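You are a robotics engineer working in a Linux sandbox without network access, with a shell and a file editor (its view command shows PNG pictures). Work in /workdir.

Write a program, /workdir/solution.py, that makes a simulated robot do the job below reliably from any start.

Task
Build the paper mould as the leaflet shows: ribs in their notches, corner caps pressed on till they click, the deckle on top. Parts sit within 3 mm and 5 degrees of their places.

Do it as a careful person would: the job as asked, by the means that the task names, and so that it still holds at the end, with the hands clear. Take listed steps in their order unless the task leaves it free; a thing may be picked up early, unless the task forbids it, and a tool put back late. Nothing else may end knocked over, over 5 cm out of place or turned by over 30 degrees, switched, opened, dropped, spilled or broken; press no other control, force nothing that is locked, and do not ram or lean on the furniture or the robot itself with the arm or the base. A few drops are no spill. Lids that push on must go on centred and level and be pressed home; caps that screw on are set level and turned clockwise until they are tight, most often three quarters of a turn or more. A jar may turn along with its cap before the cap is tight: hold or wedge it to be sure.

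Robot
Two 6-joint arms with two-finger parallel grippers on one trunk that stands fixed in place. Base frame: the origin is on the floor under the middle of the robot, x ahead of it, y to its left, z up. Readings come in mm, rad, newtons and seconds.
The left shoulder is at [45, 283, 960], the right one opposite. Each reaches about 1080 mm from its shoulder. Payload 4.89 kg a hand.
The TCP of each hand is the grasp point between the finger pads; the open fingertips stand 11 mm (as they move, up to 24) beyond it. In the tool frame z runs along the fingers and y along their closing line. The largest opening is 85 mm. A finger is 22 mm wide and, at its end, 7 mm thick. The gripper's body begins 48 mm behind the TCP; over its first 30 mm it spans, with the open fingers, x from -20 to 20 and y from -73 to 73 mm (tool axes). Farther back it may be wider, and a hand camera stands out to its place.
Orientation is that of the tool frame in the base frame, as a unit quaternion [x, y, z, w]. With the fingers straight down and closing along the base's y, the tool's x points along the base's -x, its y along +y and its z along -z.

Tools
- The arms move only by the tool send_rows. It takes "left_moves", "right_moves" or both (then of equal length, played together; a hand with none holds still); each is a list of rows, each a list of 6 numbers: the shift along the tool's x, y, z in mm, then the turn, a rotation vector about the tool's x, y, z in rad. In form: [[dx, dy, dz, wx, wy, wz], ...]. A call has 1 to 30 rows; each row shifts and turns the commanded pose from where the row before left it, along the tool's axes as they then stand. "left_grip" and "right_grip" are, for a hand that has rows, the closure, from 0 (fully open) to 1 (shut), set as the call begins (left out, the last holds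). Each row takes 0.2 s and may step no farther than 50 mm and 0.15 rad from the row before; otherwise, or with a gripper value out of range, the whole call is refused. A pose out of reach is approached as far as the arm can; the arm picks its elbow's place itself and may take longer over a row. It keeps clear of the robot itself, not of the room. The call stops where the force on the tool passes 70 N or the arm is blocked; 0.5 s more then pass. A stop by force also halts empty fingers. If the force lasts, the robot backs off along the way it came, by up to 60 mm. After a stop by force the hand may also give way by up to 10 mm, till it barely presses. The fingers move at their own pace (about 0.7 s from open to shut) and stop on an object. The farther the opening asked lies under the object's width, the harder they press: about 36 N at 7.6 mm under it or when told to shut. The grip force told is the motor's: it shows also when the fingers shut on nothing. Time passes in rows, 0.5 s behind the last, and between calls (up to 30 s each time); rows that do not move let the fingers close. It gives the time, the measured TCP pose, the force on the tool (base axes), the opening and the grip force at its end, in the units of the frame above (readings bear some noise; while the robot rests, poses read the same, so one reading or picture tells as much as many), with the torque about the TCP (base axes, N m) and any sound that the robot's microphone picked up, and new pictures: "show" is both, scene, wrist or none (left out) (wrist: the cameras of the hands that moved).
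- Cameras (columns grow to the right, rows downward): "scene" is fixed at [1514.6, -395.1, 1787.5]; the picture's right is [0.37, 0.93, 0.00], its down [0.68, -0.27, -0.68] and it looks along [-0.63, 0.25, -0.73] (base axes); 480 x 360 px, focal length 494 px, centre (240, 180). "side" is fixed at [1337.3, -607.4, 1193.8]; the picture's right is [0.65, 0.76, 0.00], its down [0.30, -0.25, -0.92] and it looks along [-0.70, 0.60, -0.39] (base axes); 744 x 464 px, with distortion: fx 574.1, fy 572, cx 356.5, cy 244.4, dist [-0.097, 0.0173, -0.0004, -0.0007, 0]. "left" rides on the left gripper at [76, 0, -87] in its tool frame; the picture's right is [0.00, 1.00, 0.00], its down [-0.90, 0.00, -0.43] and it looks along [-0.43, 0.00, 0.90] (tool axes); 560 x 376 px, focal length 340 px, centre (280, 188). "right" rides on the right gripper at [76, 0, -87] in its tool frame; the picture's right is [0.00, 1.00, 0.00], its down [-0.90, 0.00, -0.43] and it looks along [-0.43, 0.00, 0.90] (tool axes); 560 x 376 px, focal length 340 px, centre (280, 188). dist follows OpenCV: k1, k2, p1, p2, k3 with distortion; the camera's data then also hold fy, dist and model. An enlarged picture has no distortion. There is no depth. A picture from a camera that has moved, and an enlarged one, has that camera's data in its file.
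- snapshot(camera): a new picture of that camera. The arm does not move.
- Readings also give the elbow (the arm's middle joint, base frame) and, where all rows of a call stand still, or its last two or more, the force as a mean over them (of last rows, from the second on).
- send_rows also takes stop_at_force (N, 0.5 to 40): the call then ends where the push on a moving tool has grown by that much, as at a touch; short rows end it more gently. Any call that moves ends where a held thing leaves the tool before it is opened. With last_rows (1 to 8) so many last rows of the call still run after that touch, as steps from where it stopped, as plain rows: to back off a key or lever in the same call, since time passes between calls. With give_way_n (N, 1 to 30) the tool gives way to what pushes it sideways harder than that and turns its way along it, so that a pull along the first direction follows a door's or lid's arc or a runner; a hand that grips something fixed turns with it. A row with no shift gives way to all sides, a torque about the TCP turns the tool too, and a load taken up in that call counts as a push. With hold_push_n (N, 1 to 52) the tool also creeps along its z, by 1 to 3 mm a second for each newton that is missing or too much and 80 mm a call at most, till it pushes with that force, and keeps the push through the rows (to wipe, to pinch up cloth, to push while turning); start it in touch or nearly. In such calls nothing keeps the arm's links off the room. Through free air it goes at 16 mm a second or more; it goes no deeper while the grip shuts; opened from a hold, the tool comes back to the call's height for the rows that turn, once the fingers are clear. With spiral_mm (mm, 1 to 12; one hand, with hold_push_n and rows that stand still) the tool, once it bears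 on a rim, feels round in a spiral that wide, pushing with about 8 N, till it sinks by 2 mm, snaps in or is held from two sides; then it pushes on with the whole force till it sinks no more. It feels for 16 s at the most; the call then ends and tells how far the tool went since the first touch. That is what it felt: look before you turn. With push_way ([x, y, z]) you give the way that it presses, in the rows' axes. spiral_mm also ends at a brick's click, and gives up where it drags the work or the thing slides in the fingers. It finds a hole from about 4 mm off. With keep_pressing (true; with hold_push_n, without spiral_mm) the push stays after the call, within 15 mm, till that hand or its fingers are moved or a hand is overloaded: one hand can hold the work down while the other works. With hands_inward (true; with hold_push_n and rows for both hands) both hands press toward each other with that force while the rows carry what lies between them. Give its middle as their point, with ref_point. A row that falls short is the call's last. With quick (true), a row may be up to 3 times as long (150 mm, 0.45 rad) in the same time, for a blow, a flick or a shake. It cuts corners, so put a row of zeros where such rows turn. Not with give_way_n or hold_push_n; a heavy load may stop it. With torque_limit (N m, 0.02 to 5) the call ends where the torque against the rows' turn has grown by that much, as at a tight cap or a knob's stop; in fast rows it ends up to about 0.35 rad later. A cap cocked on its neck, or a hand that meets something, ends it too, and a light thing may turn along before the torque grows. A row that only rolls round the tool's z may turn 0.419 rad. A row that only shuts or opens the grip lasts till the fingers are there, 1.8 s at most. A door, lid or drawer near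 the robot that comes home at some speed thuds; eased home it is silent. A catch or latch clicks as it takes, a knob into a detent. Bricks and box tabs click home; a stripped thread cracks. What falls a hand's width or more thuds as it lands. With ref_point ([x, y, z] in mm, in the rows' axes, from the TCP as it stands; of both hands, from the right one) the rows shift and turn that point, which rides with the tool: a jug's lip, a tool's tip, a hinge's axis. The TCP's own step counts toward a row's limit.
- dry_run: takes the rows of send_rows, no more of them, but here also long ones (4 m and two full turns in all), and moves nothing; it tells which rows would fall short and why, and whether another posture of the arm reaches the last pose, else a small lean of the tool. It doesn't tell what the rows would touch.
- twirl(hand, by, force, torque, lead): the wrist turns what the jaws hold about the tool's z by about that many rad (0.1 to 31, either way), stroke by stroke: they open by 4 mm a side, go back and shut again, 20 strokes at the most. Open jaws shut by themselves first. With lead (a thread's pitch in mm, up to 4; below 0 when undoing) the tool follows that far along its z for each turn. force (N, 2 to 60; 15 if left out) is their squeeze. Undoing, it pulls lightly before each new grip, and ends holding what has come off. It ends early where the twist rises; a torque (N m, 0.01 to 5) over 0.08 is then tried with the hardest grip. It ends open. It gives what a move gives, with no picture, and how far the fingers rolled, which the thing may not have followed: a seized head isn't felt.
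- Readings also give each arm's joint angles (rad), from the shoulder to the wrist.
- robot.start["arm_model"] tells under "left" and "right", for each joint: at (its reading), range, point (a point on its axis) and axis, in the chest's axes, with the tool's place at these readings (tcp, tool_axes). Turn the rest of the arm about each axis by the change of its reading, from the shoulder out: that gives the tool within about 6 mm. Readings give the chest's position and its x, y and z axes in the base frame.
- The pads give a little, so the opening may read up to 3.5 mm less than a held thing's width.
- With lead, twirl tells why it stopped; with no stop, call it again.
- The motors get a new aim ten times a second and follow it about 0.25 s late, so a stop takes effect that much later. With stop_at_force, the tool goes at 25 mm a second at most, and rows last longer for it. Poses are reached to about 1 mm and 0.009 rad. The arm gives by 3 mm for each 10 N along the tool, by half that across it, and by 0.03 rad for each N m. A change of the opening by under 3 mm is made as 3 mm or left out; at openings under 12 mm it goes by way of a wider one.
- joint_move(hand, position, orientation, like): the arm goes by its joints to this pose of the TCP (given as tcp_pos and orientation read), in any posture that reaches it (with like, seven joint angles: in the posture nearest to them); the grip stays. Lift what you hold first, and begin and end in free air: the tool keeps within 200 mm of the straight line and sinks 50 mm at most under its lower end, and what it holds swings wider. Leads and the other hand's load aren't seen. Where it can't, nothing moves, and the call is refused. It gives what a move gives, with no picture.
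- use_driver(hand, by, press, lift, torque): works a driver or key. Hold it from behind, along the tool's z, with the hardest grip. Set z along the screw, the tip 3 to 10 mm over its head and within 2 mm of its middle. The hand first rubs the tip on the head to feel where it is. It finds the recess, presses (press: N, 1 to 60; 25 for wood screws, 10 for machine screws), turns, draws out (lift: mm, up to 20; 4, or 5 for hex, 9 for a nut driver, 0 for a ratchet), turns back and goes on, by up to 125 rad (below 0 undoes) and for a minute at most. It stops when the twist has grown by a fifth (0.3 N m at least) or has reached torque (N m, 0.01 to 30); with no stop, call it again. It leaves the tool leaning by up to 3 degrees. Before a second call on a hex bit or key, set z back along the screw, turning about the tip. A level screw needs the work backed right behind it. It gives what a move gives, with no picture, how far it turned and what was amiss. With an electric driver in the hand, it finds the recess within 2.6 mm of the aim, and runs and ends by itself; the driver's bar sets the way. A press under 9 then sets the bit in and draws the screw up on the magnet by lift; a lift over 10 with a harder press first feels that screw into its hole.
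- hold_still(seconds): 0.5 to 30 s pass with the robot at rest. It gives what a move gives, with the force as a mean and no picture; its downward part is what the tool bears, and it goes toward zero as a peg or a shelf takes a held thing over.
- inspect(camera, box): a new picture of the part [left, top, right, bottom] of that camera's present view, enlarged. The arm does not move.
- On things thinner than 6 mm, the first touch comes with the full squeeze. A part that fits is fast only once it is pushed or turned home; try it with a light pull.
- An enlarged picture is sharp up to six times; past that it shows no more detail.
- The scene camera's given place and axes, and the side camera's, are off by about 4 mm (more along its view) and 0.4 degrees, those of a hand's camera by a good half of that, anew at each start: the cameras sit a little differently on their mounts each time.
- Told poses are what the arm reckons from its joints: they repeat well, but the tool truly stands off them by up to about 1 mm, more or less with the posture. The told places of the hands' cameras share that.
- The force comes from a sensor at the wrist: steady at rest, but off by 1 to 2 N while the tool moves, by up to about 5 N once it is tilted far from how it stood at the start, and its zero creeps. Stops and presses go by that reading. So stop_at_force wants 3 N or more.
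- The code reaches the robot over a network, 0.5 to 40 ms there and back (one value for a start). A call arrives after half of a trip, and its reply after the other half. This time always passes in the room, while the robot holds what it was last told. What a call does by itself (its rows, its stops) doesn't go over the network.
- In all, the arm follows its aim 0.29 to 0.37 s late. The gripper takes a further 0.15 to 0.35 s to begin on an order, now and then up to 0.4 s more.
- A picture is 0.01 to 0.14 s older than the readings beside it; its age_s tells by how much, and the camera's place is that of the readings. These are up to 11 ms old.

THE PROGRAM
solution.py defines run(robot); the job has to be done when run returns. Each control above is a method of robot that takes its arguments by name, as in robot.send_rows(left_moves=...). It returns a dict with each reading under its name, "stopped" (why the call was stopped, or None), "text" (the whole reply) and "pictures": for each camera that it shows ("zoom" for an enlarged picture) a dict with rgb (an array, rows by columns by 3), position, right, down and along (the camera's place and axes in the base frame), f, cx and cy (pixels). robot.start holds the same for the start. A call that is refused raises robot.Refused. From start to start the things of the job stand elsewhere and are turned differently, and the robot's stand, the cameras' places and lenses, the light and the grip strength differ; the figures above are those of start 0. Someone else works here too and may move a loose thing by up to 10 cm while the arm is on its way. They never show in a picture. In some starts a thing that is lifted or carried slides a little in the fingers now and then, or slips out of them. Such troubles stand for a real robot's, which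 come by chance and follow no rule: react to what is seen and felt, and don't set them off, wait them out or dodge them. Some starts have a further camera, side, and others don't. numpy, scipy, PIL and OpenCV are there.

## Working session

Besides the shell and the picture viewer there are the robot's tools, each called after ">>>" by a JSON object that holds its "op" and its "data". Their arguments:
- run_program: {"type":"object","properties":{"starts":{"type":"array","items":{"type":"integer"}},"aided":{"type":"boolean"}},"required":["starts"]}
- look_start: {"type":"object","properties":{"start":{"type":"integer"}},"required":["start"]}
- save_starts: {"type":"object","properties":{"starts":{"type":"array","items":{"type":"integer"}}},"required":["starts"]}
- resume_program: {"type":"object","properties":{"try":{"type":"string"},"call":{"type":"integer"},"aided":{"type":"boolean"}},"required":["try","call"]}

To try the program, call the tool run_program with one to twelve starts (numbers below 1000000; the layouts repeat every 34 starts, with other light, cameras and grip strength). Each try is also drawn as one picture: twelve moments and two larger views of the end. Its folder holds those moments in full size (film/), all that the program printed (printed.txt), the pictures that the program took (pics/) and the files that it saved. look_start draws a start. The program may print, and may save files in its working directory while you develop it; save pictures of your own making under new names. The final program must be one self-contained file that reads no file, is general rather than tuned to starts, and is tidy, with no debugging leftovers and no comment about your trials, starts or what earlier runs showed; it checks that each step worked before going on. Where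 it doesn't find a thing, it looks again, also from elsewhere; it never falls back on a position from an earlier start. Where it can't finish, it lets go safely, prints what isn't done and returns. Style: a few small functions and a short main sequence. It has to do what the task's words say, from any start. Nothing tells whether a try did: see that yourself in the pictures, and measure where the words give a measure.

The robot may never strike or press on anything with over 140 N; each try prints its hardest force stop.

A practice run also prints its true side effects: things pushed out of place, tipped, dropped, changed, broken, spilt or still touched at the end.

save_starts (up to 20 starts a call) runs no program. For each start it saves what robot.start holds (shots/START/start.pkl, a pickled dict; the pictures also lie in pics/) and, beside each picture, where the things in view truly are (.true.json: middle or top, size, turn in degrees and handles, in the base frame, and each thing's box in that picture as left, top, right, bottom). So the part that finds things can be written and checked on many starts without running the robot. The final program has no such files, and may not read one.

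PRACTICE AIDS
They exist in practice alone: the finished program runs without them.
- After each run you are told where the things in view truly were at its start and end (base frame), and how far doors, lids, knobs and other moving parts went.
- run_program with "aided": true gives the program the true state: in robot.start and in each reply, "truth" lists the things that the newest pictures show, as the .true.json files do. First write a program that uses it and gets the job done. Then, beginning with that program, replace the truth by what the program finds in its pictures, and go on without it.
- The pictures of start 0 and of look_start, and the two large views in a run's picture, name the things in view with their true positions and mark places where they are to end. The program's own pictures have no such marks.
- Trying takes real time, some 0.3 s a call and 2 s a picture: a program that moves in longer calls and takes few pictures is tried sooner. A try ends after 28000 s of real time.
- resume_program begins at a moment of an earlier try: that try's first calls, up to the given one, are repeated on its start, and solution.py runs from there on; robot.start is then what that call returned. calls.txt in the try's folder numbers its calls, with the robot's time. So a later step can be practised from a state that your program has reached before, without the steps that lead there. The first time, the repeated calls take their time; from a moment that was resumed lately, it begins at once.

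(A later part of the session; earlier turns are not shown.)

```bash
cd /workdir && cat src/d_bench.py src/e_handle.py
```

```text
# ---------------------------------------------------------------- the bench and what lies on it

KIT = ["side rail"] * 2 + ["end rail"] * 2 + ["rib"] * 4 + ["screen"] + ["cap"] * 4 + ["deckle"]
TABLE_HEIGHT, LEAFLET_HEIGHT, LEAFLET_SLOPE = 740.0, 265.0, 1.1
LEAFLET_BOXES = box(-225, 225, 0, 300, -150, 2)[None]
CALIBRATION_VIEWS = [(-1.9, 0, 230), (0, 0, 230), (1.9, 0, 230), (1.57, 0.45, 190), (0, 0.45, 190), (0, -0.1, 160)]


class Bench:
    """The robot and what it knows: mat, leaflet, free ground, loose parts and parts in place."""

    def __init__(self, robot):
        self.robot, self.table, self.heard = robot, TABLE_HEIGHT, ""
        self.arms = [Arm(self, side) for side in ("left", "right")]
        self.mat = self.leaflet = self.plan = self.ground = None
        self.loose, self.built = [], {}

    @property
    def parts(self):
        return self.loose + list(self.built.values())

    def nearest_arm(self, point):
        return min(self.arms, key=lambda arm: np.linalg.norm(arm.base - point))

    def send(self, paths, **options):
        """Plays lists of poses on one or both arms; gives the reason if the call was stopped."""
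        reply = self.robot.send_rows(**{arm.side + "_moves": arm.rows(p) for arm, p in paths.items()}, **options)
        for arm in self.arms:
            arm.read(reply)
        for arm, poses in paths.items():
            arm.aim = arm.pose if reply["stopped"] else poses[-1]
        self.heard = reply["text"]
        return reply["stopped"]

    def leaflet_gap(self, points):
        """Distance to the leaflet; till that is found, to the height of its top."""
        if self.leaflet is None:
            return points[..., 2] - self.table - LEAFLET_HEIGHT
        return box_distance(apply(np.linalg.inv(self.leaflet @ turned(x=LEAFLET_SLOPE)), points), LEAFLET_BOXES)

    def look_at(self, arm, point, distance, towards=UP):
        """A view of the point, in a list that is empty if the arm cannot get one."""
        pose, cost = arm.outlook(point, distance, towards)
        if np.isinf(cost):
            return []
        arm.travel(pose)
        return [arm.view()]

    def sweep(self, xs, ys, distance):
        """Views down on a grid of table points: the first row by the left arm, the last by the right."""
        views = []
        for arm, y in zip((self.arms[0], self.arms[1]), ys):
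            for x in xs:
                views += self.look_at(arm, np.array([x, y, self.table]), distance)
        return views

    def find_workplace(self):
        """Finds the mat and the leaflet from high above; gives the views."""
        for arm in self.arms:
            arm.rise(self.table + 370 - arm.aim[2, 3], 45.0)
        views = []
        for xs, ys in (((330, 560, 790, 1000), (170, -160)), ((440, 670, 900), (300, -30))):
            views += self.sweep(xs, ys, 460)
            for arm in self.arms:
                pixels = np.vstack([view.rgb.reshape(-1, 3)[::7] for view in views if view.arm is arm])
                arm.table_blue = np.median(pixels[warmth(pixels / 150) < np.percentile(warmth(pixels / 150), 12)], 0)
            plan, mat = Plan(views, (680, 100, self.table), (450, 420)), Thing("mat", None)
            green, table = plan.field(is_mat), plan.field(is_table)
            score, x, y, yaw = plan.matches(outline_pattern(mat.shape.solid), mat.radius,
                                            green + 0.3 * plan.field(is_part), 1 - green, 1)[0]
            sheet = plan.matches(leaflet_pattern, 270, plan.field(is_paper), table, 1, 1.2)[0]
            DEBUG("workplace", score, x, y, yaw, sheet)
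            if score > 0.35 and sheet[0] > 0.12:
                mat.pose = lying(x, y, self.table, yaw)
                self.mat, self.leaflet = mat, lying(*sheet[1:3], self.table, sheet[3])
                return views
        raise Trouble("the mat and the leaflet were not found")

    def calibrate_cameras(self, overview):
        """Looks at the mat from several ways, to learn its place and how the cameras truly sit."""
        views = []
        for arm in self.arms[::-1]:
            way = self.mat.place - arm.base
            for yaw, pitch, height in CALIBRATION_VIEWS:
                for back in (0, 60, 120):
                    pose = (lying(*self.mat.place - back * unit(way * [1, 1, 0]), np.arctan2(way[1], way[0]) + yaw)
                            @ shifted(z=height) @ FINGERS_DOWN @ turned(y=pitch))
                    if arm.can_take([pose], 15)[0]:
                        arm.travel(pose)
                        views.append(arm.view())
                        break
        fitting = calibrate([self.mat], views + best_views(self.mat, overview, 4))
        DEBUG("calibration", fitting, self.mat.pose, [step_between(arm.told_mount, arm.mount) for arm in self.arms])
        if fitting < 0.4:
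            raise Trouble("the cameras could not be set on the mat")
        self.mat.pose, self.table = levelled(self.mat.pose), self.mat.place[2]
        return views

    def find_loose_parts(self, views):
        """Finds all parts that are not in place, with further and closer looks if some are missing."""
        x, y = self.mat.place[:2]
        self.loose = []
        for xs, ys, distance in (((), (), 0), ((-260, -20, 220, 400), (90, -150), 400),
                                 ((-330, -170, 0, 170, 330), (40, -200), 300), ((-250, -80, 90, 260), (160, -80), 300)):
            views = views + self.sweep(np.add(x, xs), np.add(y, ys), distance)
            if views:
                self.plan = Plan(views, (x + 40, y + 20, self.table + 8), (500, 340))
                self.loose += find_parts(self.missing(), self.plan, views, self.parts, self.table)
                if not self.missing():
                    break
        self.map_ground()
        DEBUG("loose", self.loose, self.missing())

    def missing(self):
        kinds = list(KIT)
        for part in self.parts:
            kinds.remove(part.kind)
        return kinds

    def map_ground(self):
        """Notes, for each cell of the plan, how far the bare table reaches round it."""
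        bare = self.plan.field(is_table) > 0.5
        for thing in self.parts + [self.mat]:
            off = thing.plan_distance(self.plan.points)
            if thing.kind != "screen":
                bare |= off < 7
        bare = cv2.morphologyEx(np.uint8(bare), cv2.MORPH_CLOSE, np.ones((3, 3), np.uint8))
        self.ground = Plan.CELL * cv2.distanceTransform(np.pad(bare, 1), cv2.DIST_L2, 3)[1:-1, 1:-1]

    def room_at(self, points):
        cells = np.rint((points[..., :2] - self.plan.points[0, 0, :2]) / Plan.CELL).astype(int)
        cells = np.clip(cells, 0, np.array(self.ground.shape[::-1]) - 1)
        return self.ground[cells[..., 1], cells[..., 0]]

    def label_contrast(self, rail):
        """How much more brass the middle of the rail's outer face looks than the rest of it."""
        label = apply(rail.pose, [[x, -11.8, z] for x in range(-22, 23, 2) for z in range(6, 17, 2)])
        wood = apply(rail.pose, [[s * x, -11.2, z] for s in (-1, 1) for x in range(34, 60, 2) for z in range(6, 17, 2)])
        for lean, arm in itertools.product((0.7, 0.45), sorted(self.arms, key=lambda a: np.linalg.norm(a.base - rail.place))):
            towards = np.cos(lean) * UP - np.sin(lean) * rail.pose[:3, 1]
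            for view in self.look_at(arm, rail.place + 11 * UP, 240, towards):
                search([rail], [view], self.parts, 3.0)
                fit([rail], [view], self.parts, LYING_SPREAD)
                view, shades = arm.view(rail.place + 11 * UP, 2.5), []
                for points in (label, wood):
                    shown = view.shows(points, [part for part in self.parts if part is not rail])
                    if shown.mean() > 0.3 and unit(rail.place - view.camera[:3, 3]) @ rail.pose[:3, 1] > 0.25:
                        red, green, blue = (view.colours(view.project(points[shown]))[:, 0] / arm.table_blue).T
                        shades.append(np.median((green - blue) / (red + green + blue + 0.05)))
                DEBUG("label", shades, view)
                if len(shades) == 2:
                    return shades[0] - shades[1]
        return None

    def labelled_rail(self):
        rails = [part for part in self.loose if part.kind == "side rail"]
        contrasts = [self.label_contrast(rail) for rail in rails]
        known = [c for c in contrasts if c is not None]
        if not known:
            raise Trouble("the side rails' outer faces could not be seen")
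        return rails[int(np.argmax([0.06 if c is None else c for c in contrasts]))]


# ---------------------------------------------------------------- picking up and setting down

GRIP_WIDTH = {"side rail": 22.0, "end rail": 22.0, "rib": 8.0, "cap": 13.0, "deckle": 22.0}
TIP_HEIGHT = {"side rail": 7.0, "end rail": 7.0, "rib": 2.5, "cap": 2.5, "deckle": 2.5}
LEAD = {"side rail": 8.0, "end rail": 28.0, "rib": 18.0, "cap": 22.0, "deckle": 22.0, "screen": 18.0}
TOLERANCE = {"side rail": (0.4, 0.5), "end rail": (0.5, 0.6), "rib": (0.7, 0.3), "cap": (0.35, 0.35), "deckle": (0.8, 1.0)}
APPROACH = [0, -4, -11, 0, 0, -0.03]
HELD_SPREAD = [3, 0.7, 0.5, 0.004, 0.01, 0.01]
BUILT_SPREAD = [2, 2, 0.2, 0.001, 0.001, 0.015]
FINGER_PLAY, LOOK_HEIGHT = 5.0, 65.0


def grips(kind, plain):
    """Tool poses in the part's frame that hold it, with their costs; plain ones are upright and central."""
    handles = {"cap": [(turned(z=k * np.pi / 6), 0) for k in range(6)], "side rail": [(np.eye(4), 68)],
               "deckle": [(shifted(x=s * PIN_X) @ turned(z=np.pi / 2), 34) for s in (-1, 1)]
               + [(shifted(y=s * PIN_Y), 51) for s in (-1, 1)]}.get(kind, [(np.eye(4), 51)])
    poses, costs = [], []
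    for (handle, length), flip, pitch in itertools.product(handles, (0, np.pi), (0,) if plain else (0, -0.3, 0.3, -0.6, 0.6)):
        for along in np.arange(-length, length + 1, 17):
            if not plain or abs(along) <= length / 2:
                tips = handle @ shifted(along, 0, TIP_HEIGHT[kind] + 11 * abs(np.sin(pitch))) @ turned(z=flip)
                poses.append(tips @ FINGERS_DOWN @ turned(y=pitch) @ shifted(z=-fingertip_reach(0)))
                costs.append(abs(along) / 20 + 3 * abs(pitch) + (kind == "deckle" and length > 40))
    return np.array(poses), np.array(costs)


def finger_room(poses, width, things):
    """For each tool pose, how far the fingers, opened round this width, stay from the things."""
    gap = width + 2 * FINGER_PLAY
    points = [[x, s * (gap / 2 + y), 24 - z] for s in (-1, 1) for x in (-11, -5, 0, 5, 11)
              for y, z in ((0, 0), (8, 0), (8, 5), (15, 7), (15, 16), (15, 25))]
    points = apply(poses, points)
    return np.min([thing.distance(points).min(1) for thing in things] + [np.full(len(poses), 99.0)], axis=0)


def grip_costs(bench, arm, thing, pose, holds):
    """What speaks against each of these holds of the thing lying at this pose."""
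    tools = levelled(pose) @ holds
    room = finger_room(tools, GRIP_WIDTH[thing.kind], [part for part in bench.parts if part is not thing])
    able = arm.can_take(tools, 12) & arm.can_take(raised(tools, LOOK_HEIGHT), 8) & (room > -1.5)
    return np.where(able, np.maximum(5 - room, 0) ** 2 / 6 + 0.1 * np.abs(arm.posture(tools)[1]), np.inf)


def plan_move(bench, thing, goals, plain):
    """The best arm, hold and index of the goal for taking the thing there, or None."""
    holds, costs = grips(thing.kind, plain)
    best, least = None, np.inf
    for arm in bench.arms:
        start = costs + grip_costs(bench, arm, thing, thing.pose, holds) + 0.5 * arm.parked
        for index, goal in enumerate(goals if np.isfinite(start).any() else ()):
            total = start + grip_costs(bench, arm, thing, goal, holds)
            total += 0.2 * abs(yaw_of(np.linalg.inv(thing.pose) @ goal))
            if total.min() < least:
                best, least = (arm, holds[total.argmin()], index), total.min()
    return best


def refit(bench, thing, views):
    """Measures a loose part anew, near where it was last seen."""
    search([thing], views, bench.parts, 4.0, (0, 1) if thing.kind == "cap" else (0, 1, 5))
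    fitting = fit([thing], views, bench.parts, LYING_SPREAD)
    DEBUG("refit", thing, fitting, views)
    if fitting < 0.5:
        raise Trouble(f"the {thing.kind} is no longer where it was")


def measure_held(bench, arm, views):
    """Finds how the part sits in the fingers."""
    thing = arm.held
    thing.pose = arm.load
    before = thing.pose
    search([thing], views[:1], [], 3.0, (0, 1))
    fitting = fit([thing], views, bench.parts, HELD_SPREAD)
    DEBUG("held", thing, fitting, step_between(before, thing.pose), views)
    arm.grip = np.linalg.inv(thing.pose) @ arm.pose
    if fitting < 0.4 or abs(arm.gap - GRIP_WIDTH[thing.kind]) > 4:
        raise Trouble(f"the {thing.kind} does not sit in the fingers")


def measure_built(bench, views):
    """Measures the parts in place anew: all as one, then each side rail."""
    built = list(bench.built.values())
    if built:
        before = built[0].pose
        search(built, views[:1], bench.parts, 2.0)
        fitting = fit(built, views, bench.parts, BUILT_SPREAD)
        for rail in built[:2]:
            fit([rail], views, bench.parts, np.multiply(BUILT_SPREAD, 0.3), (0.6, 0.4, 0.3))
        DEBUG("built", built, fitting, step_between(before, built[0].pose), views)
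        if fitting < 0.35:
            raise Trouble("the frame is no longer where it was")


def pick(bench, arm, thing, hold):
    width = GRIP_WIDTH[thing.kind]
    arm.travel(raised(levelled(thing.pose) @ hold, LOOK_HEIGHT))
    refit(bench, thing, [arm.view()])
    goal = levelled(thing.pose) @ hold
    others = [part for part in bench.parts if part is not thing]
    arm.set_gap(width + 2 * np.clip(finger_room(goal[None], width, others)[0] + FINGER_PLAY - 1, 2.5, FINGER_PLAY))
    arm.slide(raised(goal, 40))
    if arm.slide(goal, 5.0, stop_at_force=7):
        raise Trouble(f"the fingers met something on the way to the {thing.kind}")
    arm.set_gap(0)
    off = step_between(goal, arm.pose)
    arm.held, arm.grip, arm.origin = thing, hold @ stepped(off * [1, 0, 1, 0, 1, 0]), goal
    DEBUG("gripped", thing, arm.gap, off)
    if abs(arm.gap - width) > 4 or arm.rise(15, 8.0):
        raise Trouble(f"the {thing.kind} was not taken")


def let_go(arm):
    arm.set_gap(min(arm.gap + 2 * FINGER_PLAY, 85))
    if arm.held:
        arm.held.pose = arm.load
    arm.held = None
    arm.rise(LOOK_HEIGHT, 12.0)
    arm.set_gap(85)


def put_back(arm):
    """Sets what the hand still holds down where it came from, and opens the hand."""
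    if arm.held and arm.gap > 3:
        arm.travel(raised(arm.origin, 30), 25.0)
        arm.rise(-33, 1.5, stop_at_force=4)
    let_go(arm)


def lower(arm, goal):
    """Lowers the held part till it meets something; gives how far above the goal it then is."""
    depth = arm.load[2, 3] - goal[2, 3]
    stopped = arm.rise(-depth - 2.5, 1.5, stop_at_force=4)
    short = arm.load[2, 3] - goal[2, 3]
    DEBUG("lowered", short, stopped, arm.force, step_between(goal, arm.load))
    return short


def free_spots(bench, thing, site):
    """Poses on the bare table, outside the building site, where the thing could lie; the nearest first."""
    main = bench.nearest_arm(bench.mat.place)
    places = bench.plan.points[::8, ::8].reshape(-1, 3) - [0, 0, 8]
    places = places[(bench.room_at(places) > 15) | (thing.kind == "deckle")]
    places = places[main.can_take([shifted(*p + 80 * UP) @ FINGERS_DOWN for p in places], 40)]
    yaws = yaw_of(thing.pose) + np.pi / 8 * np.arange(-3, 5) * (thing.kind != "cap")
    poses = np.array([turned(z=yaw) for yaw in np.unique(yaws)])[None].repeat(len(places), 0)
    poses[..., :3, 3] = places[:, None]
    poses = poses.reshape(-1, 4, 4)
    outline = Thing(thing.kind, np.eye(4)).outline[::2]
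    poses = poses[bench.room_at(apply(poses, outline)).min(1) > 12]
    for other in [site, bench.mat] + [part for part in bench.parts if part is not thing]:
        poses = poses[other.plan_distance(apply(poses, outline)).min(1) > {"screen": 38, "mat": 2}.get(other.kind, 24)]
    turn = np.abs(np.sin([yaw_of(pose) - yaw_of(thing.pose) for pose in poses]))
    return poses[np.argsort(np.linalg.norm(poses[:, :3, 3] - thing.place, axis=1) + 40 * turn)]


def set_aside(bench, thing):
    """Lays a loose part on a free spot from which it can later be taken to the mat."""
    spots = free_spots(bench, thing, Thing("screen", bench.mat.pose))[::3][:40]
    for spot in spots:
        move = plan_move(bench, thing, [spot], False)
        if move:
            arm, hold, _ = move
            DEBUG("aside", thing, spot, arm.side, hold)
            pick(bench, arm, thing, hold)
            arm.travel(raised(spot @ arm.grip, 15), 30.0)
            measure_held(bench, arm, [arm.view()])
            lower(arm, spot)
            let_go(arm)
            thing.pose = levelled(shifted(z=bench.table - thing.place[2]) @ thing.pose)
            refit(bench, thing, [arm.view()])
            return
    raise Trouble(f"the {thing.kind} cannot be moved aside")


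def sight(bench, arm, seat, close):
    """Measures the held part and the frame in the same pictures."""
    views = [arm.view()]
    if close:
        length = arm.held.shape.half[0] - 10 if arm.held.kind != "cap" else 0
        ends = apply(raised(seat(), 18), [[s * length, 0, 0] for s in (-1, 1)])
        views.append(arm.view(min(ends, key=lambda p: np.linalg.norm(p - views[0].camera[:3, 3])), 2.5))
    measure_held(bench, arm, views)
    measure_built(bench, views)


def misfit(arm, seat):
    """The level step from the held part to its seat, and its size in parts of what is allowed."""
    miss = step_between(levelled(arm.load), seat) * [1, 1, 0, 0, 0, 1]
    along, across = TOLERANCE[arm.held.kind]
    return miss, max(abs(miss[0]) / along, (abs(miss[1]) + abs(miss[5]) * (arm.held.radius - 8)) / across)


def align(bench, arm, seat):
    """Brings the held part over its seat, always arriving the same way, till it is seen to be in line."""
    trim = np.zeros(6)
    for attempt in range(20):
        aim = raised(seat() @ stepped(trim), LEAD[arm.held.kind]) @ arm.grip
        if arm.follow(glide(arm.aim, aim @ stepped(APPROACH), 15) + [raised(aim, h) for h in (9, 6, 3, 0)]):
            raise Trouble(f"the {arm.held.kind} was lost over its place")
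        miss, size = misfit(arm, seat())
        trim += 0.7 * miss
        DEBUG("settle", attempt, miss, size)
        if size < 1 + 0.05 * attempt or attempt == 0:
            sight(bench, arm, seat, True)
            DEBUG("align", attempt, *misfit(arm, seat()))
            if misfit(arm, seat())[1] < 1 + 0.05 * attempt:
                return


def fit_in(bench, name, thing, seat):
    """Takes a loose part to its seat, by way of a free spot if one hold cannot do it."""
    turns = {"side rail": [0], "cap": np.arange(12) * np.pi / 6}.get(thing.kind, [0, np.pi])
    move = plan_move(bench, thing, [seat() @ turned(z=turn) for turn in turns], True)
    if not move:
        set_aside(bench, thing)
        move = plan_move(bench, thing, [seat() @ turned(z=turn) for turn in turns], True)
    if not move:
        raise Trouble(f"no hold takes the {name} to its place")
    arm, hold, index = move
    DEBUG("fit in", name, arm.side, hold)

    def goal():
        return seat() @ turned(z=turns[index])

    pick(bench, arm, thing, hold)
    arm.travel(raised(goal() @ arm.grip, 55), 30.0)
    sight(bench, arm, goal, False)
    for attempt in range(4):
        align(bench, arm, goal)
        short = lower(arm, goal())
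        if thing.kind == "cap":
            arm.rise(-14, 1.0, stop_at_force=25)
            DEBUG("pressed", step_between(goal(), arm.load), arm.force, bench.heard)
            break
        if short < 2:
            break
        arm.rise(LEAD[thing.kind] - short, 6.0)
    else:
        raise Trouble(f"the {name} does not go into its place")
    let_go(arm)
    thing.pose = levelled(shifted(z=goal()[2, 3] - thing.place[2]) @ thing.pose)
    views = [arm.view()]
    measure_built(bench, views)
    fitting = fit([thing], views, bench.parts, BUILT_SPREAD)
    DEBUG("placed", name, fitting, step_between(goal(), thing.pose), views)
    bench.loose.remove(thing)
    bench.built[name] = thing
```

```bash
cd /workdir && cat src/f_main.py dev/wrap.py dev/build.sh
```

```text
# ---------------------------------------------------------------- the screen, carried between both hands

SCREEN_GAP, SCREEN_TIPS, SCREEN_SQUEEZE = 62.0, 4.0, 7.0


def hands_beside(pose, out):
    """Tool poses, left and right, with the fingers' narrow sides that far from the screen's long edges."""
    height = fingertip_reach(SCREEN_GAP) - SCREEN_TIPS
    return [pose @ shifted(0, s * (91 + out), height) @ turned(z=-s * np.pi / 2) @ FINGERS_DOWN for s in (1, -1)]


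def move_both(bench, goals, pace, **options):
    count = max(len(glide(arm.aim, goal, pace)) for arm, goal in zip(bench.arms, goals))
    paths = [glide(arm.aim, goal, pace, count=count) for arm, goal in zip(bench.arms, goals)]
    for i in range(0, count, 30):
        if bench.send({arm: path[i:i + 30] for arm, path in zip(bench.arms, paths)}, **options):
            raise Trouble("the hands were stopped at the screen")


def squeeze(bench, zero):
    """Moves the hands in or out till they press the screen's edges with the right force."""
    for _ in range(25):
        pushes = np.array([(arm.force - z) @ arm.aim[:3, 0] for arm, z in zip(bench.arms, zero)])
        DEBUG("squeeze", pushes)
        if abs(pushes.mean() - SCREEN_SQUEEZE) < 2.5 and pushes.min() > 2:
            return
        steps = np.clip((pushes - SCREEN_SQUEEZE) / 14, -0.7, 0.7)
        bench.send({arm: [arm.aim @ shifted(x=step)] * 3 for arm, step in zip(bench.arms, steps)})
    raise Trouble("the hands get no hold on the screen")


def carry_screen(bench, screen, goal, zero):
    for pose in glide(screen.pose, goal, 60)[:: 1]:
        change = pose @ np.linalg.inv(screen.pose)
        move_both(bench, [change @ arm.aim for arm in bench.arms], 12.0)
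        screen.pose = pose
        squeeze(bench, zero)


def sight_screen(bench, screen, seat):
    """Each camera measures the two holes and pins on its side; gives the move that brings them in line."""
    holes, pins, poses = [], [], []
    for arm in bench.arms:
        near = [[x, arm.sign * PIN_Y, 0] for x in (-PIN_X, PIN_X)]
        views = [arm.view()] + [arm.view(point, 3.0) for point in apply(screen.pose, near)]
        search([screen], views[:1], [], 3.0)
        fitting = fit([screen], views, bench.parts, [2, 2, 1, 0.01, 0.01, 0.02])
        DEBUG("screen", screen, fitting, views)
        if fitting < 0.4:
            raise Trouble("the screen has slipped")
        measure_built(bench, views)
        holes.extend(apply(screen.pose, near))
        pins.extend(apply(seat(), near))
    DEBUG("holes", np.array(pins) - holes)
    return pose_through(pins) @ np.linalg.inv(pose_through(holes)), np.abs(np.subtract(pins, holes))[:, :2].max()


def pose_through(points):
    """The level pose of a frame with these corners: two on its left side, then two on its right."""
    a, b, c, d = points
    along = (b - a) + (d - c) + np.cross((a - c) + (b - d), UP)
    return lying(*np.mean(points, 0), np.arctan2(along[1], along[0]))


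def lay_screen(bench, name, screen, seat):
    if np.cos(yaw_of(screen.pose) - yaw_of(seat())) < 0:
        screen.pose = screen.pose @ turned(z=np.pi)
    for part in list(bench.loose):
        if part is not screen and finger_room(np.array(hands_beside(screen.pose, 5)), SCREEN_GAP - 10, [part]).min() < 8:
            set_aside(bench, part)
    for arm, pose in zip(bench.arms, hands_beside(levelled(screen.pose), 8)):
        arm.travel(raised(pose, 90), together=True)
        arm.set_gap(SCREEN_GAP)
    refit(bench, screen, [arm.view() for arm in bench.arms])
    screen.pose = levelled(screen.pose)
    move_both(bench, [raised(pose, 25) for pose in hands_beside(screen.pose, 5)], 20.0)
    move_both(bench, hands_beside(screen.pose, 5), 4.0, stop_at_force=7)
    bench.send({arm: [pose] * 4 for arm, pose in zip(bench.arms, hands_beside(screen.pose, 3))})
    zero = [arm.force for arm in bench.arms]
    squeeze(bench, zero)
    above = raised(seat(), LEAD["screen"] + 8)
    carry_screen(bench, screen, raised(screen.pose, above[2, 3] - screen.place[2]), zero)
    carry_screen(bench, screen, above, zero)
    for attempt in range(6):
        change, error = sight_screen(bench, screen, seat)
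        if error < 0.7 + 0.1 * attempt and attempt:
            break
        carry_screen(bench, screen, raised(change @ screen.pose, LEAD["screen"]), zero)
    drop = screen.place[2] - seat()[2, 3] - SCREEN_TIPS - 1.5
    move_both(bench, [raised(arm.aim, -drop) for arm in bench.arms], 1.5, stop_at_force=5)
    DEBUG("screen down", [arm.force for arm in bench.arms])
    move_both(bench, [arm.aim @ shifted(x=7) for arm in bench.arms], 2.0)
    move_both(bench, [raised(arm.aim, LOOK_HEIGHT) for arm in bench.arms], 20.0)
    screen.pose = seat()
    bench.loose.remove(screen)
    bench.built[name] = screen
    for arm in bench.arms:
        arm.set_gap(85)
        measure_built(bench, [arm.view()])


# ---------------------------------------------------------------- the leaflet's steps

def leaflet_steps(bench):
    """Name, kind and seat of each part in turn; a seat follows the side rails as last measured."""
    def on_rails(x, height=0.0):
        first, second = bench.built["labelled side rail"], bench.built["plain side rail"]
        points = np.array([apply(first.pose, [x, 0, 0]), apply(second.pose, [-x, 0, 0])])
        points[:, 2] = bench.table + MAT_THICKNESS + height
        return points

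    def across(x, height):
        a, b = on_rails(x, height)
        return lying(*(a + b) / 2, np.arctan2(b[1] - a[1], b[0] - a[0]))

    def on_pins(height):
        (c, a), (d, b) = on_rails(-PIN_X, height), on_rails(PIN_X, height)
        return pose_through([a, b, c, d])

    top = FRAME_HEIGHT + SCREEN_THICKNESS
    steps = [("labelled side rail", "side rail", lambda: bench.mat.pose @ shifted(0, -PIN_Y, MAT_THICKNESS)),
             ("plain side rail", "side rail",
              lambda: levelled(bench.built["labelled side rail"].pose) @ shifted(y=2 * PIN_Y) @ turned(z=np.pi))]
    steps += [(f"end rail {i + 1}", "end rail", partial(across, x, 0)) for i, x in enumerate((-PIN_X, PIN_X))]
    steps += [(f"rib {i + 1}", "rib", partial(across, x, NOTCH_FLOOR)) for i, x in enumerate(NOTCHES)]
    steps += [("screen", "screen", partial(on_pins, FRAME_HEIGHT))]
    steps += [(f"cap {i + 1}", "cap", lambda x=x, y=y: shifted(*on_rails(x, top)[int(y > 0)])) for i, (x, y) in enumerate(CORNERS)]
    return steps + [("deckle", "deckle", partial(on_pins, top))]


def clear_site(bench, keep):
    """Lays aside all loose parts but this one that are in the way of the frame."""
    site = Thing("screen", bench.mat.pose)
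    for part in list(bench.loose):
        if part is not keep and part.kind != "screen" and site.plan_distance(part.outline).min() < 20:
            set_aside(bench, part)


def do_step(bench, name, kind, seat):
    choice = [part for part in bench.loose if part.kind == kind]
    if not choice:
        raise Trouble(f"no loose {kind} is in sight")
    if name == "labelled side rail":
        part = bench.labelled_rail()
    else:
        part = min(choice, key=lambda part: np.linalg.norm(part.place - seat()[:3, 3]))
    clear_site(bench, part)
    (lay_screen if kind == "screen" else fit_in)(bench, name, part, seat)


def take_stock(bench):
    """After a setback: frees the hands and finds out anew where everything is."""
    for arm in bench.arms:
        if not arm.parked:
            put_back(arm)
    bench.find_loose_parts([])


def run(robot):
    bench = Bench(robot)
    DEBUG("bench", bench)
    overview = bench.find_workplace()
    bench.find_loose_parts(overview + bench.calibrate_cameras(overview))
    for name, kind, seat in leaflet_steps(bench):
        for attempt in range(4):
            try:
                do_step(bench, name, kind, seat)
                break
            except Trouble as trouble:
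                DEBUG("TROUBLE", trouble)
                take_stock(bench)
        else:
            return
    for arm in bench.arms:
        arm.park()


# ======== dev wrapper
import pickle, traceback, time
np.set_printoptions(precision=2, suppress=True, linewidth=220)
_D = {"bench": None, "n": 0, "rec": None, "dump": []}
def _fmt(a):
    if isinstance(a, Thing): return f"<{a.kind} {a.place.round(1)} {np.degrees(yaw_of(a.pose)):.1f}>"
    if isinstance(a, View): return f"v{a.id}"
    if isinstance(a, np.ndarray) and a.shape == (4, 4): return f"P{a[:3,3].round(1)}{Rotation.from_matrix(a[:3,:3]).as_euler('xyz',degrees=True).round(1)}"
    if isinstance(a, np.ndarray) and a.shape == (6,): return f"[{a[0]:.2f} {a[1]:.2f} {a[2]:.2f}|{a[3]*1e3:.0f} {a[4]*1e3:.0f} {a[5]*1e3:.1f}]"
    if isinstance(a, (list, tuple)): return "(" + " ".join(_fmt(x) for x in a) + ")"
    if isinstance(a, (float, np.floating)): return f"{a:.2f}"
    return str(a).replace("\n", " ")
_vinit = View.__init__
def _vi(self, picture, arm):
    _vinit(self, picture, arm)
    self.id = len(_D["rec"].log) - 1 if _D["rec"] else -1
View.__init__ = _vi
def DEBUG(tag, *args):
    if tag == "bench": _D["bench"] = args[0]; return
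    b = _D["bench"]
    if tag == "trials": args = (args[0], " ".join(f"{t[0]:.2f}/{t[1]:.2f}" for t in args[1]))
    if tag == "built": args = args[1:]
    views = [v for a in args for v in (a if isinstance(a, list) else [a]) if isinstance(v, View)]
    if views and b:
        _D["dump"].append((tag, [(v.id, v.arm.side, v.tool, v.gap, v.arm.mount) for v in views], [(t.kind, t.pose) for t in b.parts]))
    print(f"#{len(_D['rec'].log) - 1}", tag, *[_fmt(a) for a in args], file=_D["out"], flush=True)
class Recorder:
    def __init__(s, robot):
        s._r = robot; s.start = robot.start; s.Refused = robot.Refused; s.log = []; s.keep('start', {}, robot.start)
    def keep(s, n, kw, r):
        r = dict(r)
        r['pictures'] = {k: {**p, 'rgb': cv2.imencode('.png', np.asarray(p['rgb']))[1]} for k, p in (r.get('pictures') or {}).items()}
        s.log.append((n, kw, r))
    def __getattr__(s, name):
        f = getattr(s._r, name)
        def call(**kw):
            r = f(**kw); s.keep(name, kw, r)
            if r.get("stopped") and "stop_at_force" not in kw: DEBUG("STOPPED", r["stopped"])
            for line in r["text"].split("\n"):
                if "sound" in line or "heard" in line: DEBUG("SOUND", line)
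            return r
        return call
_run = run
def run(robot):
    _D["rec"] = Recorder(robot); _D["out"] = open("log.txt", "w"); t0 = time.time()
    try:
        _run(_D["rec"])
    except Exception:
        DEBUG("CRASH", traceback.format_exc()); print(traceback.format_exc()[-400:])
    DEBUG("end", _D["rec"].log[-1][2].get("t"), time.time() - t0, time.process_time())
    pickle.dump((_D["rec"].log, _D["dump"]), open("rec.pkl", "wb"))
#!/bin/bash
cd /workdir
if [ "$1" = final ]; then cat src/*.py | grep -v '^ *DEBUG(' > solution.py; else cat src/*.py dev/wrap.py $1 > solution.py; fi
python3 -m py_compile solution.py && wc -l solution.py
```

```bash
cd /workdir && cat src/b_fit.py src/b_gfind.py
```

```text
# ---------------------------------------------------------------- fitting shapes to pictures

def camera_pose(picture):
    pose = shifted(*picture["position"])
    axes = np.column_stack([picture[k] for k in ("right", "down", "along")])
    pose[:3, :3] = Rotation.from_matrix(axes).as_matrix()
    return pose


class View:
    """A picture from a hand's camera, with the tool's pose and opening at that time."""

    def __init__(self, picture, arm):
        self.arm, self.tool, self.gap = arm, arm.pose, arm.gap
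        self.f, self.centre = picture["f"], np.array([picture["cx"], picture["cy"]]) - 0.5
        self.rgb = cv2.GaussianBlur(np.asarray(picture["rgb"], np.float32), (0, 0), 0.8)
        self.size = np.array(self.rgb.shape[1::-1])

    @property
    def camera(self):
        return self.tool @ self.arm.mount

    def project(self, points):
        local = apply(np.linalg.inv(self.camera), points)
        return self.centre + self.f * local[..., :2] / np.maximum(local[..., 2:], 1.0)

    def inside(self, pixels, margin=0.0):
        return np.all((pixels >= margin) & (pixels <= self.size - 1 - margin), axis=-1)

    def hides(self, pose, boxes, points):
        """Which points lie behind these boxes."""
        back = np.linalg.inv(pose)
        eye, ends = apply(back, self.camera[:3, 3]), apply(back, points)
        rays = (ends - eye) * (1 - 0.3 / np.linalg.norm(ends - eye, axis=1, keepdims=True)) + 1e-9
        a, b = (boxes[:, 0] - eye) / rays[:, None], (boxes[:, 1] - eye) / rays[:, None]
        near, far = np.minimum(a, b).max(2), np.maximum(a, b).min(2)
        return ((near < far) & (near < 1) & (far > 0)).any(1)

    def behind_fingers(self, points, margin=1.0):
        return self.hides(self.tool, finger_boxes(self.gap) + [[-margin], [margin]], points)

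    def shows(self, points, things):
        """Which points are in the picture, hidden neither by the fingers nor by these things."""
        shown = self.inside(self.project(points), 4) & ~self.behind_fingers(points)
        for thing in things:
            if shown.any() and np.linalg.norm(points - thing.place, axis=1).min() < thing.radius + 70:
                shown[shown] = ~self.hides(thing.pose, thing.shape.solid + [[-0.9], [0.9]], points[shown])
        return shown

    def colours(self, pixels):
        maps = np.float32(pixels).reshape(len(pixels), -1, 2)
        return cv2.remap(self.rgb, maps[..., 0], maps[..., 1], cv2.INTER_LINEAR, borderMode=cv2.BORDER_REPLICATE)


class Edges:
    """The edge points of a thing that one view shows, and the picture's contrast across them."""

    def __init__(self, thing, view, others=()):
        self.thing, self.view = thing, view
        eye = apply(np.linalg.inv(thing.pose), view.camera[:3, 3])
        edges = thing.shape.outline(eye, view.f / np.linalg.norm(eye) / 4)
        edges = edges[view.shows(apply(thing.pose, edges[:, :3]), [other for other in others if other is not thing])]
        hidden = view.hides(thing.pose, thing.shape.boxes, apply(thing.pose, edges[:, :3]))
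        self.points, self.ways = edges[~hidden, :3], edges[~hidden, 3:]

    def measure(self, reach, pivot=None):
        """Samples the contrast up to reach (mm) either side, and how the edges move with the poses."""
        view, pivot = self.view, self.thing.pose if pivot is None else pivot
        to_camera = np.linalg.inv(view.camera) @ self.thing.pose
        local = apply(to_camera, self.points)
        planes = np.cross(local, self.ways @ to_camera[:3, :3].T)
        planes /= np.linalg.norm(planes[:, :2], axis=1, keepdims=True)
        normals, push = planes[:, :2], planes * view.f / local[:, 2:]
        self.by_mount = -np.c_[push, np.cross(local, push)]
        to_pivot = np.linalg.inv(pivot) @ view.camera
        push = push @ to_pivot[:3, :3].T
        self.by_pose = np.c_[push, np.cross(apply(to_pivot, local), push)]
        self.scale = view.f / np.median(local[:, 2])
        self.reach = max(2.5, reach * self.scale)
        self.offsets = np.arange(-int(self.reach) - 2, int(self.reach) + 3.0)
        line = view.project(apply(self.thing.pose, self.points))[:, None] + self.offsets[:, None] * normals[:, None]
        along = normals[:, None, ::-1] * [1.3, -1.3]
        colour = sum(view.colours(line + k * along) for k in (-1, 0, 1)) / 3
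        slope = np.gradient(colour, axis=1)
        grey = slope.mean(2, keepdims=True)
        change = np.sqrt(grey[..., 0] ** 2 + 1.5 * ((slope - grey) ** 2).sum(2))
        self.contrast = change / (40 + colour.mean((1, 2))[:, None])

    def nearest(self):
        """For each point, the offset (px) of the likeliest edge in the picture and its weight."""
        c = self.contrast
        left, mid, right = c[:, :-2], c[:, 1:-1], c[:, 2:]
        worth = ((mid >= left) & (mid > right)) * mid * np.exp(-1.5 * (self.offsets[1:-1] / self.reach) ** 2)
        at = np.arange(len(c)), worth.argmax(1)
        fraction = (right[at] - left[at]) / np.maximum(4 * mid[at] - 2 * left[at] - 2 * right[at], 1e-6)
        weight = (worth[at] > 0) * mid[at] ** 2 / (mid[at] ** 2 + 0.03 ** 2)
        return self.offsets[1:-1][at[1]] + np.clip(fraction, -1, 1), weight

    def equations(self):
        offset, weight = self.nearest()
        weight = weight / (1 + (offset / max(0.7, 0.4 * self.reach)) ** 2) ** 2
        return offset, weight * min(0.3, 45 / len(weight))

    def score(self, steps, blur):
        """How much contrast the edges would meet after each of these steps of the pose."""
        c = cv2.dilate(np.float32(self.contrast ** 2 / (self.contrast ** 2 + 0.05 ** 2)),
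                       np.ones((1, 2 * int(blur * self.scale) + 1), np.uint8))
        at = np.rint(np.float32(steps) @ np.float32(self.by_pose.T) - self.offsets[0]).astype(np.int32)
        return c[np.arange(len(c)), np.clip(at, 0, len(self.offsets) - 1)].sum(1)


def edges_in(things, views, others):
    found = [Edges(thing, view, others) for thing in things for view in views]
    return [e for e in found if len(e.points) >= 6]


def support(edges):
    """The share of the edge points that have an edge in the picture just where they should."""
    shares = []
    for e in edges:
        e.measure(0.5)
        offset, weight = e.nearest()
        shares.append((weight > 0.2) & (np.abs(offset) < max(0.9, 0.35 * e.scale)))
    return float(np.concatenate(shares).mean()) if shares else 0.0


def move_together(things, step):
    """Moves the things as one body, by a step in the first one's axes."""
    change = things[0].pose @ stepped(step) @ np.linalg.inv(things[0].pose)
    for thing in things:
        thing.pose = change @ thing.pose


def search(things, views, others, reach, axes=(0, 1, 5)):
    """Moves the things as one, by up to reach along or about these axes, to where they fit best."""
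    edges = edges_in(things, views, others)
    if not edges:
        return
    steps = np.zeros((13 ** len(axes), 6))
    steps[:, axes] = list(itertools.product(np.linspace(-reach, reach, 13), repeat=len(axes)))
    worth = 1 - 0.02 * (steps ** 2).sum(1) / reach ** 2
    steps[:, 3:] /= max(things[0].radius, 40)
    for e in edges:
        e.measure(2 * reach, things[0].pose)
    worth *= sum(e.score(steps, reach / 10) for e in edges)
    move_together(things, steps[worth.argmax()])


def fit(things, views, others, spread, reaches=(1.5, 1.0, 0.6, 0.4)):
    """Refines the pose of things that move as one, known to within spread; gives the support."""
    edges, start = edges_in(things, views, others), things[0].pose
    prior = np.diag(1 / np.square(spread))
    for reach in reaches if edges else ():
        lhs, rhs = prior.copy(), -prior @ step_between(start, things[0].pose)
        for e in edges:
            e.measure(reach, things[0].pose)
            offset, weight = e.equations()
            lhs += e.by_pose.T * weight @ e.by_pose
            rhs += e.by_pose.T * weight @ offset
        move_together(things, np.linalg.solve(lhs, rhs))
    return support(edges)


def calibrate(things, views, others=(), reaches=(12, 9, 7, 5, 3, 2, 1.5, 1, 1)):
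    """Adjusts the cameras' mounts together with the poses of these level things."""
    arms = list(dict.fromkeys(view.arm for view in views))
    spread = np.concatenate([[3, 3, 3, 0.006, 0.006, 0.006]] * len(arms) + [[9, 9, 5, 0.001, 0.001, 0.1]] * len(things))
    edges = edges_in(things, views, others)
    starts = [arm.told_mount for arm in arms] + [thing.pose for thing in things]
    for reach in reaches:
        poses = [arm.mount for arm in arms] + [thing.pose for thing in things]
        lhs = np.diag(1 / spread ** 2)
        rhs = -lhs @ np.concatenate([step_between(a, b) for a, b in zip(starts, poses)])
        for e in edges:
            e.measure(reach)
            offset, weight = e.equations()
            effect = np.zeros((len(offset), len(poses), 6))
            effect[:, arms.index(e.view.arm)] = e.by_mount
            effect[:, len(arms) + things.index(e.thing)] = e.by_pose
            effect = effect.reshape(len(offset), -1)
            lhs += 0.6 * effect.T * weight @ effect
            rhs += 0.6 * effect.T * weight @ offset
        steps = np.linalg.solve(lhs, rhs).reshape(-1, 6)
        for arm, step in zip(arms, steps):
            arm.mount = arm.mount @ stepped(step)
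        for thing, step in zip(things, steps[len(arms):]):
            thing.pose = thing.pose @ stepped(step)
    return support(edges)


# ---------------------------------------------------------------- finding things on the table

def warmth(colours):
    return (colours[..., 0] - colours[..., 2]) / (colours[..., 0] + colours[..., 2] + 0.15)


def ramp(values, low, high):
    return np.clip((values - low) / (high - low), 0, 1)


def is_table(colours):
    return ramp(warmth(colours), 0.09, 0.04) * ramp(colours[..., 1], 0.4, 0.6)


def is_mat(colours):
    return ramp(colours[..., 1], 0.85, 0.7) * ramp(warmth(colours), 0.22, 0.16)


def is_paper(colours):
    return ramp(colours[..., 0], 1.1, 1.3) * ramp(warmth(colours), 0.08, 0.12) * ramp(warmth(colours), 0.28, 0.24)


def is_part(colours):
    return ramp(warmth(colours), 0.14, 0.26)


class Plan:
    """A level slice of the room, coloured from several views (1, 1, 1 is the table's blue)."""

    CELL = 2.0

    def __init__(self, views, centre, half):
        x, y = np.meshgrid(*[np.arange(c - h, c + h, self.CELL) for c, h in zip(centre, half)])
        self.points = np.dstack([x, y, np.full_like(x, centre[2])])
        self.layers = []
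        for view in views:
            pixels = view.project(self.points)
            seen = view.inside(pixels)
            seen[seen] = ~view.behind_fingers(self.points[seen], 4.0)
            self.layers.append((seen, view.colours(pixels) / view.arm.table_blue))

    def field(self, test):
        """How well each cell passes the colour test in most of the views that show it."""
        values = np.sort([np.where(seen, test(colours), 2) for seen, colours in self.layers], axis=0)
        rank = ((values < 2).sum(0) * 0.3).astype(int)
        return np.float32(np.take_along_axis(values, rank[None], 0)[0] % 2)

    def matches(self, pattern, radius, inner, outer, count, sweep=np.pi):
        """The best places (score, x, y, yaw) for a pattern, which tells where each field should be high."""
        size = int((radius + 10) / self.CELL)
        cells = np.dstack(np.meshgrid(*[np.arange(-size, size + 1) * self.CELL] * 2))
        turns = np.linspace(-sweep / 2, sweep / 2, max(1, int(sweep * radius / 5)), endpoint=False)
        best, turn, found = np.zeros_like(inner), np.zeros_like(inner), []
        for yaw in turns:
            under, around = (cv2.filter2D(field, -1, k / k.sum(), borderType=cv2.BORDER_CONSTANT)
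                             for field, k in zip((inner, outer), np.float32(pattern(cells @ turned(z=yaw)[:2, :2]))))
            turn[under * around ** 2 > best] = yaw
            best = np.maximum(best, under * around ** 2)
        for _ in range(count):
            at = np.unravel_index(best.argmax(), best.shape)
            found.append((best[at], *self.points[at][:2], turn[at]))
            local = (self.points - self.points[at]) @ turned(z=turn[at])[:3, :2]
            best[np.hypot(local[..., 0] / (10 + radius), local[..., 1] / 10) < 1] = 0
        return found


def outline_pattern(boxes):
    def pattern(cells):
        off = box_distance(cells, boxes[:, :, :2])
        ends = 1 + 2 * (np.abs(cells[..., 0]) > boxes[:, 1, 0].max() - 8)
        return ramp(off, 0, -2) * ends, ramp(off, 1, 3) * ramp(off, 9, 7) * ends
    return pattern


def leaflet_pattern(cells):
    """Paper along the leaflet's lower edge, with table before it and beside it."""
    x, y = np.abs(cells[..., 0]), cells[..., 1]
    return (x < 210) & (y > 0) & (y < 24), ((x < 210) & (y < 0) & (y > -8)) | ((x > 220) & (x < 270) & (y > 0) & (y < 24))


LYING_SPREAD = [3, 3, 1.0, 0.03, 0.008, 0.05]


def best_views(thing, views, count=3):
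    """The views that show the thing nearest and most fully."""
    points = thing.outline
    shown = [(view.inside(view.project(points), 6) & ~view.behind_fingers(points)).mean() for view in views]
    worth = [share ** 2 * view.f / np.linalg.norm(view.camera[:3, 3] - thing.place) for share, view in zip(shown, views)]
    return [views[i] for i in np.argsort(worth)[::-1][:count] if shown[i] > 0.3]


def recognise(kind, pose, views, others):
    """Fits a part of this kind at about this pose, either way round; gives its support and the part."""
    trials = []
    for flip in (0, np.pi) if kind == "side rail" else (0,):
        thing = Thing(kind, pose @ turned(z=flip))
        chosen = best_views(thing, views)
        search([thing], chosen, others, 3.0, (0, 1) if kind == "cap" else (0, 1, 5))
        trials.append((fit([thing], chosen, others, LYING_SPREAD, (2, 1.5, 1, 0.6)), thing))
    return max(trials, key=lambda trial: trial[0])


def find_parts(kinds, plan, views, known, table):
    """Looks in the plan for one part of each listed kind, the largest first."""
    seen, found = plan.field(is_part), []
    for kind in [kind for kind in SHAPES if kind in kinds]:
        off = np.min([thing.plan_distance(plan.points) for thing in known + found] + [seen + 99], axis=0)
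        warm, free = np.float32(seen * (off > 2)), np.float32(np.maximum(1 - seen, off < 4))
        shape, wanted = SHAPES[kind], kinds.count(kind)
        places = plan.matches(outline_pattern(shape.solid), np.linalg.norm(shape.half), warm, free, wanted + 2,
                              0 if kind == "cap" else np.pi)
        height = table + (REST_HEIGHT if kind == "screen" else 0.7)
        trials = [(score, *recognise(kind, lying(x, y, height, yaw), views, known + found))
                  for score, x, y, yaw in places if score > 0.45]
        DEBUG('trials', kind, trials)
        trials = sorted([t for t in trials if t[0] * t[1] > 0.42], key=lambda t: -t[0] * t[1])
        found += [thing for _, _, thing in trials[:wanted]]
    return found
```

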